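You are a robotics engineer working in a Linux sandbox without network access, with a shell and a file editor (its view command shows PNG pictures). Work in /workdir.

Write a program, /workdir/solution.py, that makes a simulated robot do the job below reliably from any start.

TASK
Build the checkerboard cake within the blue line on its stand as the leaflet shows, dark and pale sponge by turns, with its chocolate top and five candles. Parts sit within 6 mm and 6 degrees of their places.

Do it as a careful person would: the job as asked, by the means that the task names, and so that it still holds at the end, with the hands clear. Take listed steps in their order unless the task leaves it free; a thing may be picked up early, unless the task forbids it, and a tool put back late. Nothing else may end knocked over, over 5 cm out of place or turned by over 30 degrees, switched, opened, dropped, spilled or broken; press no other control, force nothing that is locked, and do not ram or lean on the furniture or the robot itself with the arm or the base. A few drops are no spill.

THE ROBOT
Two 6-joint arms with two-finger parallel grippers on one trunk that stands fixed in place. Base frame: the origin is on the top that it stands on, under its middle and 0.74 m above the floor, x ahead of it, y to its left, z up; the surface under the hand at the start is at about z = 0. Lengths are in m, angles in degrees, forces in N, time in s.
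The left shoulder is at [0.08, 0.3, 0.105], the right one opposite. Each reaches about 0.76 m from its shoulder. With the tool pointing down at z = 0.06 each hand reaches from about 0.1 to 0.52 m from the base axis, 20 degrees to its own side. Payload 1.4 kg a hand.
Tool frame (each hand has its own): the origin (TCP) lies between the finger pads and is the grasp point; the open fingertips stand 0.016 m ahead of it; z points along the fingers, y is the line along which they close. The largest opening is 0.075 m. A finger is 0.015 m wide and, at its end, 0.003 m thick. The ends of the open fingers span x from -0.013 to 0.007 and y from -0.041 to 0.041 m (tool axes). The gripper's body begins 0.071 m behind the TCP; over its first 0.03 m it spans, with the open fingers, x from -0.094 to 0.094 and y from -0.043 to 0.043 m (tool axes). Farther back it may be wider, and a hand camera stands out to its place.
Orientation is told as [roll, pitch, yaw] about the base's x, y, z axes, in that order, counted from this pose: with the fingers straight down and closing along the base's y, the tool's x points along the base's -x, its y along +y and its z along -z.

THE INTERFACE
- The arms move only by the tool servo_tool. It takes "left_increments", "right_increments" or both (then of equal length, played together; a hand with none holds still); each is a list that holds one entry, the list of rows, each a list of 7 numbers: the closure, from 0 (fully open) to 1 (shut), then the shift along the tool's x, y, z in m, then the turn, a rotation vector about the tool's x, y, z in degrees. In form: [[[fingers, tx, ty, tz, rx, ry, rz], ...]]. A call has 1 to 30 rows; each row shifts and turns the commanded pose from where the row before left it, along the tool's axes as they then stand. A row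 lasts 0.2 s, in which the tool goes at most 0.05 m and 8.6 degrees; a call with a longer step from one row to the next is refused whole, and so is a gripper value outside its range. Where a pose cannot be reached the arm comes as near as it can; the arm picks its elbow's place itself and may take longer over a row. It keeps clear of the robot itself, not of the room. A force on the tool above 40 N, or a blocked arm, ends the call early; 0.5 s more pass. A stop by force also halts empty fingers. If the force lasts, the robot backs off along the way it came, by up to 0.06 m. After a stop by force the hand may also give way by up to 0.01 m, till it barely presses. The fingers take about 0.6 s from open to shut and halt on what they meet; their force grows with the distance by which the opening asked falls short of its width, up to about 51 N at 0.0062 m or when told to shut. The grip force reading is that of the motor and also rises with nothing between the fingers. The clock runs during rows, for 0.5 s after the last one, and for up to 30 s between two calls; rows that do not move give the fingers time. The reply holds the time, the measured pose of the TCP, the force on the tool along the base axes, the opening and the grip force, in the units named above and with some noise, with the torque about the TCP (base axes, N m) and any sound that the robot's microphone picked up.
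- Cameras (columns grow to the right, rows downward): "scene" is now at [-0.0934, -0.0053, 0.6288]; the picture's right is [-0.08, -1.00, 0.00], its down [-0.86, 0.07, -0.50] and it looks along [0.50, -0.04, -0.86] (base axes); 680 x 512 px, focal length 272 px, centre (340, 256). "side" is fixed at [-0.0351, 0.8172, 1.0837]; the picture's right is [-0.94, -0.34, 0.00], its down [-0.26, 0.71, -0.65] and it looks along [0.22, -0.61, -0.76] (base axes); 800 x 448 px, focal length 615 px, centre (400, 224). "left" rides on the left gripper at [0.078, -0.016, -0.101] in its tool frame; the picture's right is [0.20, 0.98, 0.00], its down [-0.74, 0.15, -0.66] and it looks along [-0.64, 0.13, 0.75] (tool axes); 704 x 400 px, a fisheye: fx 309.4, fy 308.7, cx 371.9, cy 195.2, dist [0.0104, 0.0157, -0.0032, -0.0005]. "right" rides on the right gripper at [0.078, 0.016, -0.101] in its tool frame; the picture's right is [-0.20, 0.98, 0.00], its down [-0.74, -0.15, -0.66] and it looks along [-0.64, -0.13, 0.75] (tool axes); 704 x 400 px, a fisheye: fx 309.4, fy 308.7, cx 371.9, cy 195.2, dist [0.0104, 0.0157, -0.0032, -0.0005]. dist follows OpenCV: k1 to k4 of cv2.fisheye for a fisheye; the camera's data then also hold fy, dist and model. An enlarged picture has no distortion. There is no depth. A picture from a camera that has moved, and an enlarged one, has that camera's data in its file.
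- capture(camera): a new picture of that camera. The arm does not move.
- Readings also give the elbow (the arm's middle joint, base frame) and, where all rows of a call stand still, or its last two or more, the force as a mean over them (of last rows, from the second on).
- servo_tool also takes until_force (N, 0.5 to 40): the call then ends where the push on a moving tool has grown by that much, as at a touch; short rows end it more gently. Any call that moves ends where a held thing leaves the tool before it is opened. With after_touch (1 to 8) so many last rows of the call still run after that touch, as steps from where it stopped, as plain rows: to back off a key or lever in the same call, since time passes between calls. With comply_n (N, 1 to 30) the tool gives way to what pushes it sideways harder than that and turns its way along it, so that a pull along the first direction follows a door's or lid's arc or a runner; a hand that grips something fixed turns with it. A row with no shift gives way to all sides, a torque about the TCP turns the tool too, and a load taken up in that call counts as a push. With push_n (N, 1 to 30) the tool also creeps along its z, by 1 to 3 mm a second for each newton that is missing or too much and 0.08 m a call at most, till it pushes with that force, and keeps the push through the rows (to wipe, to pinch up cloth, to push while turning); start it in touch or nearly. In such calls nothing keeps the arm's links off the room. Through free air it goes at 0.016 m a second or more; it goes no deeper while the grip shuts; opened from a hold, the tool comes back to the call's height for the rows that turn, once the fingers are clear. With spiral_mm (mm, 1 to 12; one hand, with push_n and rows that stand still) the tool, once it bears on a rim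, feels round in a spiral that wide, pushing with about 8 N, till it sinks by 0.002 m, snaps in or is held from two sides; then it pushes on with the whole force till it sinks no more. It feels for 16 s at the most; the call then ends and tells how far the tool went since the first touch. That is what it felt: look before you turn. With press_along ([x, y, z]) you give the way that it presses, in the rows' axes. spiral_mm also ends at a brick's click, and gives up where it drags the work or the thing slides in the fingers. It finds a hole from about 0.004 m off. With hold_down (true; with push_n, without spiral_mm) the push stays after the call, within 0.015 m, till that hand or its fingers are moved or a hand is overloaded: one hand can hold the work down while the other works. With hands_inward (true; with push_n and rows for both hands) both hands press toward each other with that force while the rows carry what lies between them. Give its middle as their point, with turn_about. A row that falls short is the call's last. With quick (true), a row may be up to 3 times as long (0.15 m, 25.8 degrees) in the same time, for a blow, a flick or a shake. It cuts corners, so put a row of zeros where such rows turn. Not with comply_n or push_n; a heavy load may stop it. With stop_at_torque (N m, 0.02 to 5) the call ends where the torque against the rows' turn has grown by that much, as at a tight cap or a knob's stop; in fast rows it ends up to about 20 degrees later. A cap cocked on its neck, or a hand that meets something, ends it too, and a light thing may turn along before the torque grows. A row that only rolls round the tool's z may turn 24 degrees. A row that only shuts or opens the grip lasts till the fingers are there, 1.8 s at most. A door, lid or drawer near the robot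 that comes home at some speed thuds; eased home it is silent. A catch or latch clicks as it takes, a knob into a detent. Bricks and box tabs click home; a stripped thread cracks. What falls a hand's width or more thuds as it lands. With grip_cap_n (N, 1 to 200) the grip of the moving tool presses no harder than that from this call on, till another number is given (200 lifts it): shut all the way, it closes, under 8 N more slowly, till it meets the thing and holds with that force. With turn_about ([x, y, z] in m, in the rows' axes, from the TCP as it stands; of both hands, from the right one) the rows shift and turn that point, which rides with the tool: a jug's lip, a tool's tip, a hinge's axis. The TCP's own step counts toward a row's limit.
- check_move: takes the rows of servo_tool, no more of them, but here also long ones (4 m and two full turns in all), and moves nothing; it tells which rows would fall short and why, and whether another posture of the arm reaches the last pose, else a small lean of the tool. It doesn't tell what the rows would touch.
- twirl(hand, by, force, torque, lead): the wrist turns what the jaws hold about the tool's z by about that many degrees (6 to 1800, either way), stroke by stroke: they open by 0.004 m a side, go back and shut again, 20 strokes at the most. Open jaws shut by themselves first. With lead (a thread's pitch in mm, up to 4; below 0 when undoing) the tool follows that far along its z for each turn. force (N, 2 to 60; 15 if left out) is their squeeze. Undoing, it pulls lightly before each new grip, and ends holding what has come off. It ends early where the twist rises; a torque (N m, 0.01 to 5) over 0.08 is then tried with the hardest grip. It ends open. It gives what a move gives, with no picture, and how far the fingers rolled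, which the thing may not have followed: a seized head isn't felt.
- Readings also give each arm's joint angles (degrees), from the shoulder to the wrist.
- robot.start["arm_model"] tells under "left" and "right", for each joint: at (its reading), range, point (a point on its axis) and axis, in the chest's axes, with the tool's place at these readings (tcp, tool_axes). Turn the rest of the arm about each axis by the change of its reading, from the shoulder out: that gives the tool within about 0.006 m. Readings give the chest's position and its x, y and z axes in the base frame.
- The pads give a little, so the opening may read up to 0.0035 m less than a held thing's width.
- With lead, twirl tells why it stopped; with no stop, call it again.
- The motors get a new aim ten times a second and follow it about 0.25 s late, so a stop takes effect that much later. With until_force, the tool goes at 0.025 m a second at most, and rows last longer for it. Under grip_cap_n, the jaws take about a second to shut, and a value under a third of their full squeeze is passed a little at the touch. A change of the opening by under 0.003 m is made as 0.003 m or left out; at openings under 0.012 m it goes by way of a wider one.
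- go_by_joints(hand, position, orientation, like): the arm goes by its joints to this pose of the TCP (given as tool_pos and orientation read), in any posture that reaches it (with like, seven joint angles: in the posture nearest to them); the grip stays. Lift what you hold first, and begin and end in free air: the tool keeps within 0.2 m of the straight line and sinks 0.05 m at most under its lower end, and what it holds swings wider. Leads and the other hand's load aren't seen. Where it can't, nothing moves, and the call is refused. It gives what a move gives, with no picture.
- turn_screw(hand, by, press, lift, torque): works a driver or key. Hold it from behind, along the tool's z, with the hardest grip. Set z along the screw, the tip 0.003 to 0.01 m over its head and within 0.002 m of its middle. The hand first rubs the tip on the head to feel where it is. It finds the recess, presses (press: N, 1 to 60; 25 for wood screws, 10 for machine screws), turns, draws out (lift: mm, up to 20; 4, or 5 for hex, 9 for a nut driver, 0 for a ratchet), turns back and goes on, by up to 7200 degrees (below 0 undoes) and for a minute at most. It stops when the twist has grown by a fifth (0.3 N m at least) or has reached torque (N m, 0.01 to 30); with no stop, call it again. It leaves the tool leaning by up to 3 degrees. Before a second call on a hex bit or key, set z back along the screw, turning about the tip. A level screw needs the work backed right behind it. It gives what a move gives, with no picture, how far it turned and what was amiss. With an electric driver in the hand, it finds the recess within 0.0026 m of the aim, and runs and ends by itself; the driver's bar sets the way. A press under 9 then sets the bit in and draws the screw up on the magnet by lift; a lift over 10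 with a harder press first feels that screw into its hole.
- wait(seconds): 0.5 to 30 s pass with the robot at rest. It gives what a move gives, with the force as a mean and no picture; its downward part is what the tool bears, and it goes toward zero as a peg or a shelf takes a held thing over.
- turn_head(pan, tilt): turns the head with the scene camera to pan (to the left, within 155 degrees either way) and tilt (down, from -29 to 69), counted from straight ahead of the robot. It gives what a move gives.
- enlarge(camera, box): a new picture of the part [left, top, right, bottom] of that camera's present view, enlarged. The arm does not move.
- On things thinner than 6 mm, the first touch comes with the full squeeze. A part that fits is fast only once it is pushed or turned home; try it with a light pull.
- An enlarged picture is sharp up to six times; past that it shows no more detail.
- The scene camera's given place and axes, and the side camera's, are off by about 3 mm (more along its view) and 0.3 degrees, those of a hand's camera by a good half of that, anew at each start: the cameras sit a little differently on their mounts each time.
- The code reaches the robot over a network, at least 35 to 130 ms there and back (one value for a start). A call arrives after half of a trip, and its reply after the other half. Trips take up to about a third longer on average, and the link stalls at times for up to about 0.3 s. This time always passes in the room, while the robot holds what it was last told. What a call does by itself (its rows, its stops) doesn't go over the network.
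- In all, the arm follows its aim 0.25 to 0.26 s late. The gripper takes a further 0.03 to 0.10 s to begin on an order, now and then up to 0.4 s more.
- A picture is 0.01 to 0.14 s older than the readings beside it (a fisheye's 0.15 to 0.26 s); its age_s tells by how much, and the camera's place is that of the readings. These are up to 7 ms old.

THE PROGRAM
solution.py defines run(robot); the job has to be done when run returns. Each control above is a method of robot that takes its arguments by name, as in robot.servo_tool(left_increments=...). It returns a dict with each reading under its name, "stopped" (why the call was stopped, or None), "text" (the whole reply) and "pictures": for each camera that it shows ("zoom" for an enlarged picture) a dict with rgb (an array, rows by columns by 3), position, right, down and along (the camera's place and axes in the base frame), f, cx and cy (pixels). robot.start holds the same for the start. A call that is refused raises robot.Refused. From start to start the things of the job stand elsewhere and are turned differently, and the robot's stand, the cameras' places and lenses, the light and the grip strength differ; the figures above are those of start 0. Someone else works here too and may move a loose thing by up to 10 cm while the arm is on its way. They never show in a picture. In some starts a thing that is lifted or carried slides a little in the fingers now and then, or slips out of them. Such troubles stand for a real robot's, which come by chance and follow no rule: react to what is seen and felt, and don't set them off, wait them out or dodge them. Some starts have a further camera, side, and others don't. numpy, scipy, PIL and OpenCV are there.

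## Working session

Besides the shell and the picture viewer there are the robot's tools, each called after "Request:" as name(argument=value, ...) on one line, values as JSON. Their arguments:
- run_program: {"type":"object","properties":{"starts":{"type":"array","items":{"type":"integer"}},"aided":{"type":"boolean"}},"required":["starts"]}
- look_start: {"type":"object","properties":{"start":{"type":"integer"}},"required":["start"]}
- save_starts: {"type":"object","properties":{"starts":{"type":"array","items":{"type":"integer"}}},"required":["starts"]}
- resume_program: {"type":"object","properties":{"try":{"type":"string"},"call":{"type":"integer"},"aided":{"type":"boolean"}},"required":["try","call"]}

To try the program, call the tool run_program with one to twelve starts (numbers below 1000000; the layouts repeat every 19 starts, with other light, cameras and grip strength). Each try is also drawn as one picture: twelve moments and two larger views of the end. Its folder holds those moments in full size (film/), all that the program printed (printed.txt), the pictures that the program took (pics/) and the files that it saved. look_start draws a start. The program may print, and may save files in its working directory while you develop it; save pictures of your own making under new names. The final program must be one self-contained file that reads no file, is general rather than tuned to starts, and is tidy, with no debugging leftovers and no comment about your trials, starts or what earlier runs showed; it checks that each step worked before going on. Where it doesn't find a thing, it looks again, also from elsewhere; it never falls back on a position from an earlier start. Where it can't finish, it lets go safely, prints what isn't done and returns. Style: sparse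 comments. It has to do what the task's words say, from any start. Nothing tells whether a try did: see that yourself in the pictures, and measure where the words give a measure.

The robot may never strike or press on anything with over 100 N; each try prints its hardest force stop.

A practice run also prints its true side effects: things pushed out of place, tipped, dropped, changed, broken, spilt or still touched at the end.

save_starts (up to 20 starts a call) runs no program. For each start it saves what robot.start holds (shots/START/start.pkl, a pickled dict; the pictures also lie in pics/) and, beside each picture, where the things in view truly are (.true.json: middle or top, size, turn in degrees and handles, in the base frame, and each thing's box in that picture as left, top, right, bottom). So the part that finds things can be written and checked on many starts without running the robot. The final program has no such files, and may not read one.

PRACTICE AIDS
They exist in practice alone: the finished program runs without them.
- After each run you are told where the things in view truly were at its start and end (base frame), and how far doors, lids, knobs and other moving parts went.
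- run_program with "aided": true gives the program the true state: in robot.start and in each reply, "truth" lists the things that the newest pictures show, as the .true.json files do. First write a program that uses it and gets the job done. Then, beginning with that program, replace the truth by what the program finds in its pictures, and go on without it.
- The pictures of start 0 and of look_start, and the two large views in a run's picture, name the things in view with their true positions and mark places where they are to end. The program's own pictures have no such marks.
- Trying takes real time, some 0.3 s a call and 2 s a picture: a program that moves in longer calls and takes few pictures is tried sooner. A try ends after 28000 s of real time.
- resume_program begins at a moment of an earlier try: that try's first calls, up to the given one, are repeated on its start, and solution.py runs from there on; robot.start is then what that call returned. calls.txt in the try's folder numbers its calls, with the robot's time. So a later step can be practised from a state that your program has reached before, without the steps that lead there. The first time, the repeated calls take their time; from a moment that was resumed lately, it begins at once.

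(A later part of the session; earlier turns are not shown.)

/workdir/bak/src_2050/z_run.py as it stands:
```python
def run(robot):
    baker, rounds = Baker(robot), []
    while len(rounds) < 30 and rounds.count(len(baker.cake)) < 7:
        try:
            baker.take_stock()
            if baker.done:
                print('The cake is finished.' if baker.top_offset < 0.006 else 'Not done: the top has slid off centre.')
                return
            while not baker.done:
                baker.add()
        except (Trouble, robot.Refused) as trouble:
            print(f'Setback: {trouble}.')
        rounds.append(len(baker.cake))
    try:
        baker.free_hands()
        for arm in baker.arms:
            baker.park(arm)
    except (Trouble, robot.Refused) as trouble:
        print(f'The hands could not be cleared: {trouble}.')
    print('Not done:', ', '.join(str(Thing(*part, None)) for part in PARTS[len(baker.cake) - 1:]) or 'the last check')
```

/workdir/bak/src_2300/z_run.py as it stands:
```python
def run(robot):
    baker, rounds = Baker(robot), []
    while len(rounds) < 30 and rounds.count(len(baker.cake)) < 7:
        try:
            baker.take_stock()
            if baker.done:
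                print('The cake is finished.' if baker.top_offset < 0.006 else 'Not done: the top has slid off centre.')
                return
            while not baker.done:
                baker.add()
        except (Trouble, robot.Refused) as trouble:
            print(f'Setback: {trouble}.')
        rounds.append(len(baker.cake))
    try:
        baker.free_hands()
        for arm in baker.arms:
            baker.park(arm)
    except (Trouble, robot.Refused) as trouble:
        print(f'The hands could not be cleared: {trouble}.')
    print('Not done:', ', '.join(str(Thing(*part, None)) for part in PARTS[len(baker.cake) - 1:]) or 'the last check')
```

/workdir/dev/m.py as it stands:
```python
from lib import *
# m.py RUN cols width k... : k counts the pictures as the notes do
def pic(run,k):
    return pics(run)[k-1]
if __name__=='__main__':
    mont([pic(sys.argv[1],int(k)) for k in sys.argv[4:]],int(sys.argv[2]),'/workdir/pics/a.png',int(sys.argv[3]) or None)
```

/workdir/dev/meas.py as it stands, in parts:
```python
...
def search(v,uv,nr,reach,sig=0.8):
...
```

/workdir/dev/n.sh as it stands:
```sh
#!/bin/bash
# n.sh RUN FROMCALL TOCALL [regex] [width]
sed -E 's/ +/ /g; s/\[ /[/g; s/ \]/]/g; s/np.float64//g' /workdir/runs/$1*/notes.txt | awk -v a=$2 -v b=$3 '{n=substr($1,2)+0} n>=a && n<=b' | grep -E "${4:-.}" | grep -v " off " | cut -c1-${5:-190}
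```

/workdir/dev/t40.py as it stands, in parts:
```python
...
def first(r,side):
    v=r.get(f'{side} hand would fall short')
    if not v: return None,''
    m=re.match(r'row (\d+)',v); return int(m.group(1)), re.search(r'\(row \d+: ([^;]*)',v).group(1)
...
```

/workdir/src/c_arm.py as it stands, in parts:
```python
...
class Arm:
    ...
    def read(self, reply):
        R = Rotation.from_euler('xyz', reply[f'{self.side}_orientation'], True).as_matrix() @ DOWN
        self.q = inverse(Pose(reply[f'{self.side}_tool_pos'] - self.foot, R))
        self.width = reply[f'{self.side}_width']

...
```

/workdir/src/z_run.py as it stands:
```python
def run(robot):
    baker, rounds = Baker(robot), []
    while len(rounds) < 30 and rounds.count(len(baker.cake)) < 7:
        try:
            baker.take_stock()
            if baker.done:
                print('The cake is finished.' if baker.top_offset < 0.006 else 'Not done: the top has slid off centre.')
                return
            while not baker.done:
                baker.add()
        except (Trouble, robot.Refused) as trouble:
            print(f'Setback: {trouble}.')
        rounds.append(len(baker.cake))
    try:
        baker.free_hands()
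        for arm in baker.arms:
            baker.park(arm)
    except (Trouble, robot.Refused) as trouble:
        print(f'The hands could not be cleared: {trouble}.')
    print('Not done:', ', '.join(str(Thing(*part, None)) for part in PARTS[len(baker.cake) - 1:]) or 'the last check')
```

```bash
cd /workdir; dev/n.sh 043_start71 345 472 "cake|stand|held|error|cross" 170 | head -60
```

```text
c345 p127 held 0.37 13.45 [0. 0. 0.] [0.5 0.5] [0.5 0.3 0.5] 40.9 0.88 | true [420. -222. 136.] t0 miss [1.7 -1.2 0.9]
c345 p127 cake 0.71 104.0 [0.2 0.8 0.4] [0.7 0.3] [0.2 0.2 0.1] | true [417. -220. 34.] t0 miss [2.5 -1.9 0.9]
c349 p128 cake 0.71 157.5 [-1. -0.4 -0.4] [1.1 0.] [0.2 0.2 0.2] | true [417. -220. 34.] t0 miss [1.4 -2.1 0.5]
c352 p129 stand 0.86 300.05 [418.9 -222.9 54.3] | true [417. -220. 34.] t0 miss [1.7 -2.8 0.3]
c363 p133 held 0.84 132.08 [-0.8 -1.9 -0.1] [2. -0.1] [0.2 0.3 0.2] 32.1 0.85 | true [439. -546. 46.] t1 miss [0.4 -6.8 0.4]
c365 p134 held 0.76 101.96 [0.2 0. -0.3] [2.6 0.4] [0.4 0.5 0.4] 32.1 0.85 | true [410. -219. 163.] t2 miss [5.2 -5.2 0.]
c365 p134 cake 0.57 29.05 [0.9 1.5 -0.1] [0.4 -0.3] [0.5 0.2 1.3] | true [417. -220. 34.] t0 miss [2.5 -0.5 0.4]
c365 p134 error [-5.7 -3.1 10.7] 2.3 | true rel [-7. 1. 19.5] t2
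c370 p135 held 0.76 93.16 [0.1 0. -0.1] [0.2 -0.4] [0.4 0.5 0.4] 32.1 0.85 | true [414. -216. 151.] t1 miss [4.8 -4.8 1.2]
c370 p135 cake 0.67 44.9 [0.6 -0.3 0.1] [0.1 -0.1] [0.6 0.3 0.4] | true [417. -220. 34.] t0 miss [3.2 -0.9 0.4]
c372 p136 cake 0.8 207.59 [0.4 -2.3 -3.] [0.6 -0.5] [0.4 0.2 0.6] | true [417. -220. 34.] t0 miss [3.4 -3. -2.6]
c372 p136 cross 0.89 111.98 gap [0.5 0.6 0.3 -0.] step [0.7 0.5 0.1] parallax 35.51 0.86
c372 p136 error [-1. 0.9 -0.1] 0.31 | true rel [-3. 4. 7.5] t1
c375 p137 held 0.75 91.06 [0. -0. -0.] [0. -0.] [0.4 0.5 0.4] 32.1 0.85 | true [414. -216. 152.] t1 miss [5.3 -5.5 0.3]
c375 p137 cake 0.69 42.81 [-0.2 -0.2 -0.2] [0.2 -0.1] [0.6 0.3 0.4] | true [417. -220. 34.] t0 miss [3. -1. 0.3]
c375 p137 error [-0.3 0.2 0.1] 0.16 | true rel [-3. 4. 8.5] t1
c377 p138 held 0.75 79.14 [0.1 -0. 0.] [0.5 0.2] [0.5 0.5 0.5] 32.1 0.85 | true [414. -216. 144.] t0 miss [5.5 -5.8 0.1]
c377 p138 cake 0.65 54.9 [0.4 -0.7 -0.] [0.1 -0.1] [0.4 0.2 0.2] | true [417. -220. 34.] t0 miss [3.4 -1.7 0.2]
c379 p139 cake 0.79 212.92 [-0.2 -1.3 -2.2] [0.5 -0.4] [0.4 0.2 0.6] | true [417. -220. 34.] t0 miss [3.1 -3. -2.]
c379 p139 cross 0.89 103.0 gap [-0.1 -0. -0.1 0.] step [-0.2 0. 0.] parallax 35.45 0.86
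c383 p140 cake 0.57 62.57 [-1.3 -0.6 0.4] [0.3 -0.1] [0.3 0.2 1.3] | true [417. -220. 34.] t0 miss [2. -2.3 0.6]
c386 p141 stand 0.66 231.12 [418.1 -222.6 55.8] | true [417. -220. 34.] t0 miss [1.1 -2.5 1.8]
c388 p142 cake 0.56 196.3 [0.6 0. -2.] [0.6 -0.4] [0.5 0.2 0.7] | true [417. -220. 34.] t0 miss [3.1 -3. -2.]
c393 p144 stand 0.77 228.41 [420.1 -223.4 52.1] | true [417. -220. 34.] t0 miss [2.9 -3.2 -1.9]
c408 p148 held 0.77 121.01 [-0.4 -1.7 0.1] [0.8 0.5] [0.7 0.1 0.4] 31.0 0.83 | true [411. -214. 169.] t1 miss [3.8 -7.1 0.3]
c410 p149 held 0.77 119.7 [-0. -0.1 0.1] [1.4 0.3] [0.7 0.1 0.4] 31.0 0.83 | true [411. -215. 163.] t1 miss [4.3 -8.5 0.1]
c410 p149 cake 0.61 34.33 [1.7 -0.4 0.3] [0.3 -0.1] [0.5 0.3 0.8] | true [417. -220. 34.] t0 miss [3.2 -2.8 0.3]
c410 p149 error [-5.7 -0.7 10.8] 1.14 | true rel [-6. 5. 19.5] t1
c415 p150 held 0.78 110.08 [0.2 -0. -0.2] [0.6 0.1] [0.7 0.1 0.4] 31.0 0.83 | true [417. -216. 151.] t1 miss [3.7 -7.9 0.4]
c415 p150 cake 0.73 48.88 [0.2 0.3 0.2] [0.1 0.1] [0.6 0.3 0.3] | true [417. -220. 34.] t0 miss [3.4 -2.6 0.5]
c417 p151 cake 0.81 204.76 [-0.1 -0.6 -2.7] [0.5 -0.3] [0.4 0.2 0.7] | true [417. -220. 34.] t0 miss [3.2 -3. -2.2]
c417 p151 cross 0.77 59.47 gap [0.2 -0.2 0.2 -0.] step [0.1 -0.2 0.2] parallax 17.72 0.82
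c417 p151 error [0. -1.7 -0.8] 0.44 | true rel [0. 4. 7.5] t1
c419 p152 held 0.78 108.98 [0.1 0. -0.1] [0.4 0.2] [0.7 0.1 0.4] 31.0 0.83 | true [416. -215. 152.] t0 miss [3.7 -7.1 -0.]
c419 p152 cake 0.76 54.01 [-0.2 0.7 -0.2] [0.3 0.] [0.5 0.2 0.3] | true [417. -220. 34.] t0 miss [3.1 -1.9 0.3]
c419 p152 error [-0.9 -0.5 -0.1] 0.23 | true rel [-1. 5. 8.5] t0
c421 p153 held 0.81 107.16 [0.2 -0.1 -0.2] [0.3 0.5] [0.7 0.1 0.5] 31.2 0.82 | true [417. -214. 144.] t0 miss [4. -8. 0.2]
c421 p153 cake 0.71 62.74 [0.3 -0.1 0.3] [0.2 0.] [0.4 0.2 0.2] | true [417. -220. 34.] t0 miss [3.5 -2. 0.6]
c423 p154 cake 0.81 202.19 [-0.1 -1.2 -2.8] [0.5 -0.3] [0.4 0.2 0.7] | true [417. -220. 34.] t0 miss [3.3 -3. -2.3]
c423 p154 cross 0.75 57.33 gap [0.2 0.1 0.2 0.1] step [0.3 0.1 0.1] parallax 17.79 0.82
c427 p155 cake 0.57 55.14 [-1.2 -0.9 0.1] [0.3 -0.] [0.3 0.2 1.4] | true [417. -220. 34.] t0 miss [2.2 -2.9 0.7]
c430 p156 stand 0.75 235.79 [419.9 -223.2 52.6] | true [417. -220. 34.] t0 miss [2.8 -3.1 -1.4]
c432 p157 cake 0.62 201.73 [1.4 -0.4 -1.7] [0.5 -0.3] [0.4 0.2 0.6] | true [417. -220. 34.] t0 miss [3. -3. -1.7]
c437 p159 stand 0.78 229.39 [420.6 -223.5 51.4] | true [417. -220. 34.] t0 miss [3.4 -3.4 -2.6]
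c450 p163 held 0.78 123.21 [-0.9 -0.5 0.4] [0.9 0.5] [0.7 0.1 0.4] 32.1 0.86 | true [415. -216. 168.] t1 miss [2.3 -1.9 0.1]
c452 p164 held 0.79 122.91 [-0.2 -0.1 0.3] [1.1 0.4] [0.7 0.1 0.4] 32.1 0.86 | true [413. -219. 164.] t1 miss [3.1 -2.3 -0.4]
c452 p164 cake 0.61 31.57 [1.6 -0.2 0.3] [0.3 -0.1] [0.5 0.3 1.2] | true [417. -220. 34.] t0 miss [3.2 -2.7 0.3]
c452 p164 error [-4.9 1.5 11.3] 0.93 | true rel [-4. 1. 20.5] t1
c456 p165 held 0.77 112.79 [0.2 -0.1 -0.2] [0.5 0.1] [0.7 0.1 0.4] 32.1 0.86 | true [417. -222. 152.] t0 miss [2.8 -1.3 -0.]
c456 p165 cake 0.68 42.84 [-0.2 0.8 0.] [0.2 0.] [0.6 0.3 0.5] | true [417. -220. 34.] t0 miss [3. -2. 0.3]
c458 p166 cake 0.81 203.77 [0.3 -1.2 -2.5] [0.5 -0.3] [0.4 0.2 0.7] | true [417. -220. 34.] t0 miss [3.2 -3.1 -2.2]
c458 p166 cross 0.76 57.6 gap [0.1 -0.4 0.2 -0.] step [0. -0.3 0.3] parallax 18.15 0.85
c458 p166 error [-0.7 -1.8 -0.1] 0.39 | true rel [0. -2. 8.5] t0
c463 p167 held 0.79 113.22 [0.1 0. -0.1] [0.5 0.] [0.7 0.1 0.4] 32.1 0.86 | true [417. -220. 152.] t1 miss [2.8 -1.6 -0.1]
c463 p167 cake 0.71 46.94 [0.2 -0.2 -0.1] [0.3 0.] [0.5 0.3 0.4] | true [417. -220. 34.] t0 miss [3.2 -2.2 0.3]
c463 p167 error [-1. 0.2 -0.1] 0.22 | true rel [0. 0. 8.5] t1
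c465 p168 held 0.82 107.96 [0.2 -0.1 -0.4] [0.2 0.4] [0.7 0.1 0.5] 32.1 0.85 | true [418. -220. 144.] t0 miss [2.6 -1.7 0.2]
c465 p168 cake 0.76 64.87 [0.2 0.1 0.1] [0.3 0.] [0.4 0.2 0.2] | true [417. -220. 34.] t0 miss [3.5 -2. 0.4]
c467 p169 cake 0.81 200.59 [-0. -1.1 -2.8] [0.5 -0.3] [0.4 0.2 0.7] | true [417. -220. 34.] t0 miss [3.3 -3.1 -2.4]
c467 p169 cross 0.75 56.61 gap [0.2 0.3 0.1 -0.1] step [0.4 0.2 -0.1] parallax 18.46 0.85
```

```bash
cd /workdir/dev; python3 m.py 043_start71 2 800 153 168 154 169; cd ..; dev/n.sh 043_start71 349 365 "." 200 | cut -c1-200;  dev/n.sh 043_start71 395 410 "locate|grip|held" 200; dev/n.sh 043_start71 437 452 "locate|grip|held" 200
```

```text
c349 p128 cake 0.71 157.5 [-1. -0.4 -0.4] [1.1 0.] [0.2 0.2 0.2] | true [417. -220. 34.] t0 miss [1.4 -2.1 0.5]
c349 p128 last 0.8 76.0 [-0.4 0.4 0.] rel [-0.4 -0.5 52.] -0.0 [0.2 0.1 0.] | true [418. -221. 119.] t0 miss [1.6 -1.6 0.5]
c349 p128 seat 0.82 47.0 [-0.1 -0. 1.5] 2.26 [100. 100. 100.] | true [419. -222. 119.] t0 miss [1. -0.8 2.]
c349 p128 [1218s cpu 26] PLAN dark top right 0.59 lean 20.0 None
c352 p129 stand 0.86 300.05 [418.9 -222.9 54.3] | true [417. -220. 34.] t0 miss [1.7 -2.8 0.3]
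c353 p130 locate dark top 0.89 180.69 [0.5 0.1 -0.2] [0.7 0.4] [0.1 0.1 0.1] | true [442. -550. 26.] t0 miss [1.6 -4.3 -0.2]
c356 p131 locate dark top 0.91 187.99 [0.3 0.5 0.2] [0.7 0.4] [0.1 0.1 0.1] | true [442. -550. 26.] t0 miss [1.9 -3.8 0.1]
c359 p132 locate dark top 0.89 179.13 [0.4 0. -0.2] [0.6 0.4] [0.1 0.1 0.1] | true [442. -550. 26.] t0 miss [2.2 -3.8 -0.2]
c361 p132 gripped 32.1 3.5
c363 p133 slid? 0.84 132.08 [((0.84), 132), ((0.84), 132), ((0.84), 132), ((0.44), 70), ((0.84), 132), ((0.16), 18), ((0.19), 30)]
c363 p133 held 0.84 132.08 [-0.8 -1.9 -0.1] [2. -0.1] [0.2 0.3 0.2] 32.1 0.85 | true [439. -546. 46.] t1 miss [0.4 -6.8 0.4]
c363 p133 slid 0.51 0.82
c365 p134 held 0.76 101.96 [0.2 0. -0.3] [2.6 0.4] [0.4 0.5 0.4] 32.1 0.85 | true [410. -219. 163.] t2 miss [5.2 -5.2 0.]
c365 p134 cake 0.57 29.05 [0.9 1.5 -0.1] [0.4 -0.3] [0.5 0.2 1.3] | true [417. -220. 34.] t0 miss [2.5 -0.5 0.4]
c365 p134 error [-5.7 -3.1 10.7] 2.3 | true rel [-7. 1. 19.5] t2
c397 p146 locate dark top 0.88 173.81 [0.4 -0.6 -0.1] [0.4 0.] [0.2 0.1 0.1] | true [415. -217. 144.] t0 miss [2.5 -2.1 -0.3]
c400 p147 locate dark top 0.8 135.02 [0. 0.6 0.3] [0.3 0.] [0.2 0.1 0.1] | true [415. -217. 144.] t0 miss [2.5 -1.4 -0.]
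c406 p147 gripped 31.2 6.4
c408 p148 held 0.77 121.01 [-0.4 -1.7 0.1] [0.8 0.5] [0.7 0.1 0.4] 31.0 0.83 | true [411. -214. 169.] t1 miss [3.8 -7.1 0.3]
c410 p149 held 0.77 119.7 [-0. -0.1 0.1] [1.4 0.3] [0.7 0.1 0.4] 31.0 0.83 | true [411. -215. 163.] t1 miss [4.3 -8.5 0.1]
c438 p160 locate dark top 0.86 168.77 [0.8 1. -0.5] [0.4 0.2] [0.2 0.1 0.2] | true [417. -215. 144.] t0 miss [2.3 -1.3 -0.5]
c441 p161 locate dark top 0.87 169.68 [0.3 -0.7 0.2] [0.4 0.1] [0.2 0.1 0.1] | true [417. -215. 144.] t0 miss [2.7 -1.9 -0.3]
c444 p162 locate dark top 0.82 137.32 [0.2 0.4 0.3] [0.4 0.1] [0.2 0.1 0.1] | true [417. -215. 144.] t0 miss [2.9 -1.5 -0.]
c448 p162 gripped 32.7 3.8
c450 p163 held 0.78 123.21 [-0.9 -0.5 0.4] [0.9 0.5] [0.7 0.1 0.4] 32.1 0.86 | true [415. -216. 168.] t1 miss [2.3 -1.9 0.1]
c452 p164 held 0.79 122.91 [-0.2 -0.1 0.3] [1.1 0.4] [0.7 0.1 0.4] 32.1 0.86 | true [413. -219. 164.] t1 miss [3.1 -2.3 -0.4]
```

View /workdir/pics/a.png

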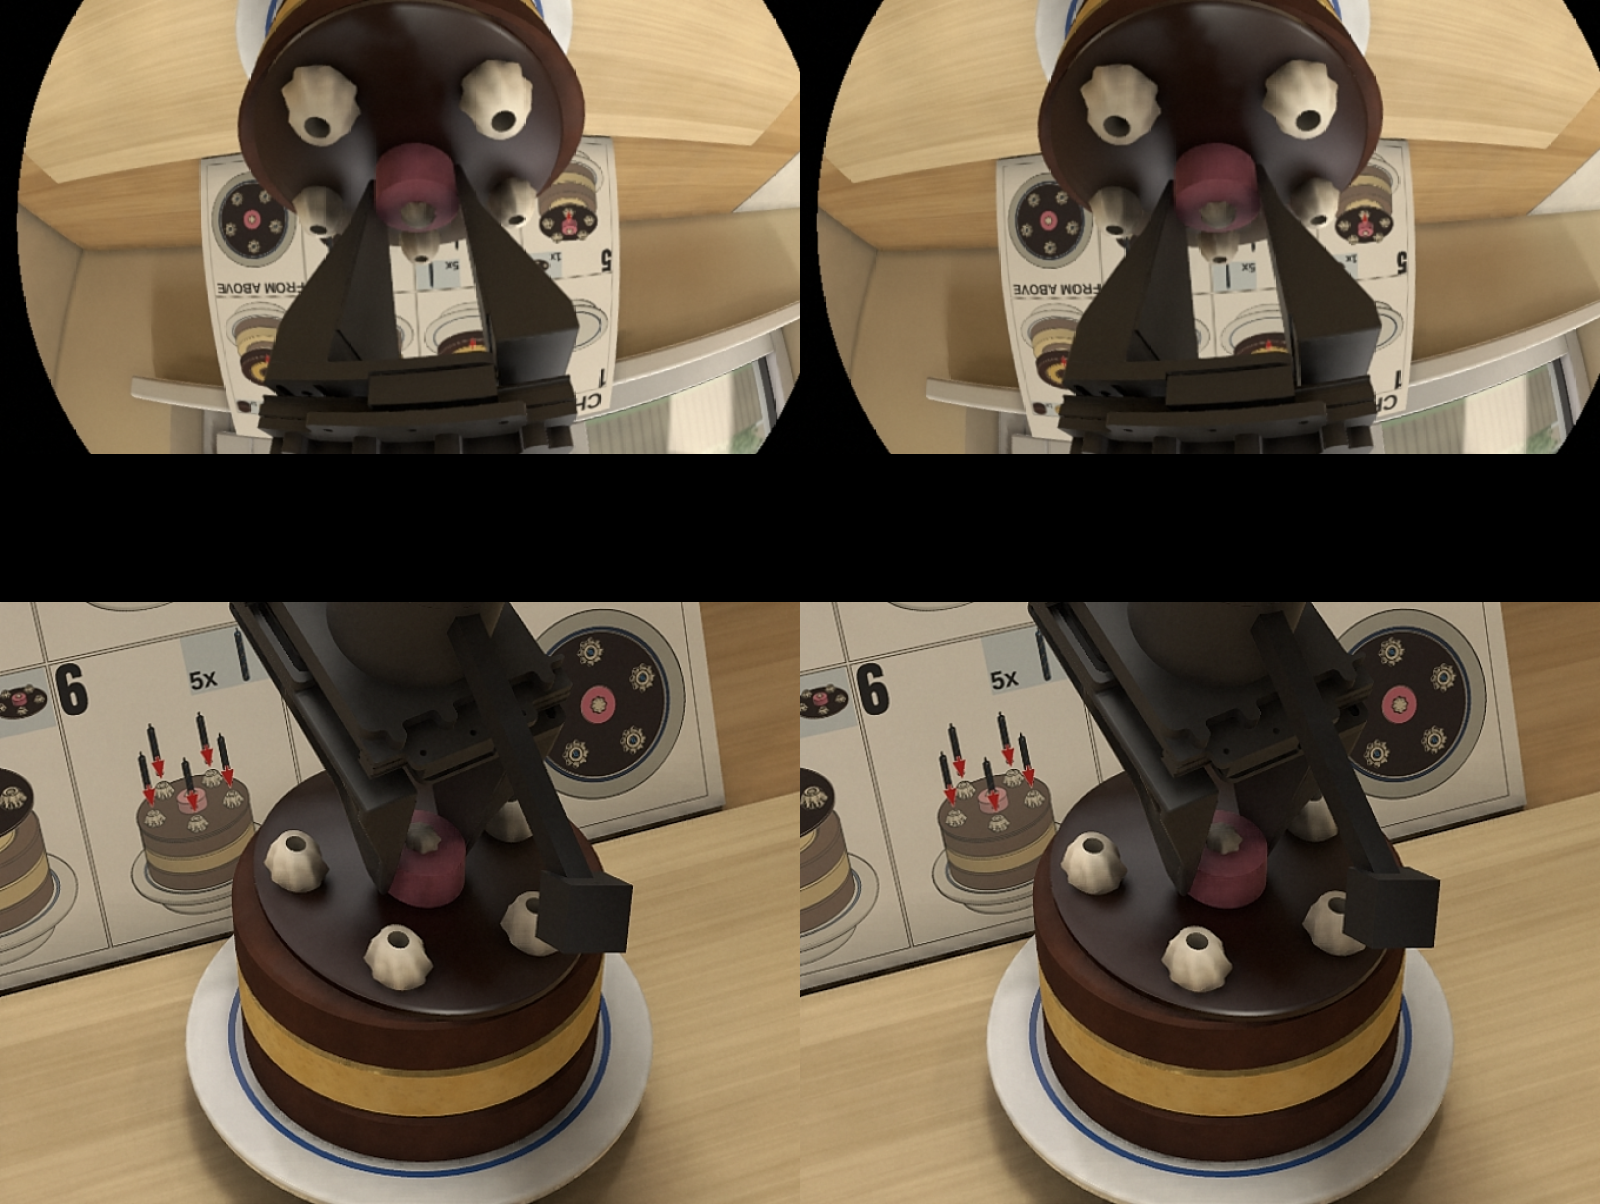

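```bash
cd /workdir; cat > /tmp/st.py <<'EOF'
import glob,re,numpy as np
num=r'[-\d.]+'
for d in sorted(glob.glob('/workdir/runs/04[0-3]*')+glob.glob('/workdir/runs/03[6-9]*')):
    try: L=open(d+'/notes.txt').read().splitlines()
    except: continue
    kind=None; out=[]
    for l in L:
        m=re.search(r'PLAN (dark top|\w+ round|\w+ \w+ ring|candle)',l)
        if m: kind=m.group(1); first=None; w=None
        if kind!='dark top': continue
        if 'gripped' in l: w=l.split()[3:5]
        if ' held ' in l and first is None and w: first=re.search(r'\[(.*?)\]',l).group(1).split()
        if ' down ' in l and 'true rel' in l and first:
            a=np.array(re.search(r'down \[(.*?)\]',l).group(1).split(),float); t=np.array(re.search(r'true rel \[(.*?)\]',l).group(1).split(),float)
            out.append(f"dy {first[1]} w {w[0]} err {np.hypot(*(t-a)[:2]):.1f}"); first=None; w=None
    if out: print(d[-11:],' | '.join(out))
EOF
python3 /tmp/st.py
```

```text
038_start19 dy -1.6 w 33.2 err 1.4
038_start20 dy -3.1 w 33.6 err 2.9
038_start21 dy 0.1 w 34.0 err 0.6
038_start24 dy 0.8 w 32.7 err 3.6 | dy -0.7 w 31.5 err 0.6
038_start29 dy -0.9 w 32.2 err 1.3
038_start31 dy -1. w 31.4 err 0.4
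038_start32 dy 0.8 w 31.0 err 1.6
038_start33 dy 0.7 w 35.4 err 2.5
038_start34 dy 0.1 w 33.3 err 0.8
038_start35 dy 0.2 w 34.8 err 3.1 | dy -0.1 w 34.1 err 0.3
038_start36 dy 0.4 w 33.2 err 3.7
041_start50 dy -0.9 w 30.8 err 1.4
041_start51 dy -0.9 w 34.0 err 1.1
041_start57 dy -0.4 w 34.0 err 1.4
041_start58 dy -1.1 w 31.5 err 0.8
043_start59 dy 0.9 w 32.2 err 1.1
043_start60 dy -1. w 32.5 err 0.1
043_start61 dy -1.3 w 32.2 err 1.5
043_start62 dy -0.7 w 32.8 err 0.1
043_start63 dy -1. w 32.3 err 1.1
043_start64 dy -1.6 w 32.3 err 0.2
043_start65 dy -0.6 w 31.9 err 1.0
043_start66 dy -1.6 w 32.7 err 4.0 | dy -1.8 w 32.2 err 1.1
043_start67 dy -0.4 w 31.9 err 0.9
043_start68 dy -0.3 w 32.6 err 1.5
043_start71 dy -1.9 w 32.1 err 4.2 | dy -1.7 w 31.2 err 6.2 | dy -0.5 w 32.7 err 0.9
043_start72 dy 0.1 w 32.2 err 0.5
```

```bash
cd /workdir; python3 build.py final; grep -nE "note\(|Log\.|keep_fit|#dev|miss\(" solution.py; python3 -m pyflakes solution.py 2>&1 | head; awk '{ if (length($0) > 130) print FILENAME": "FNR": "length($0) }' solution.py | head -20; cp -r src bak/src_2310
```

```text
final 1513 lines
python3.13: No module named pyflakes
solution.py: 1223: 133
solution.py: 1230: 131
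```

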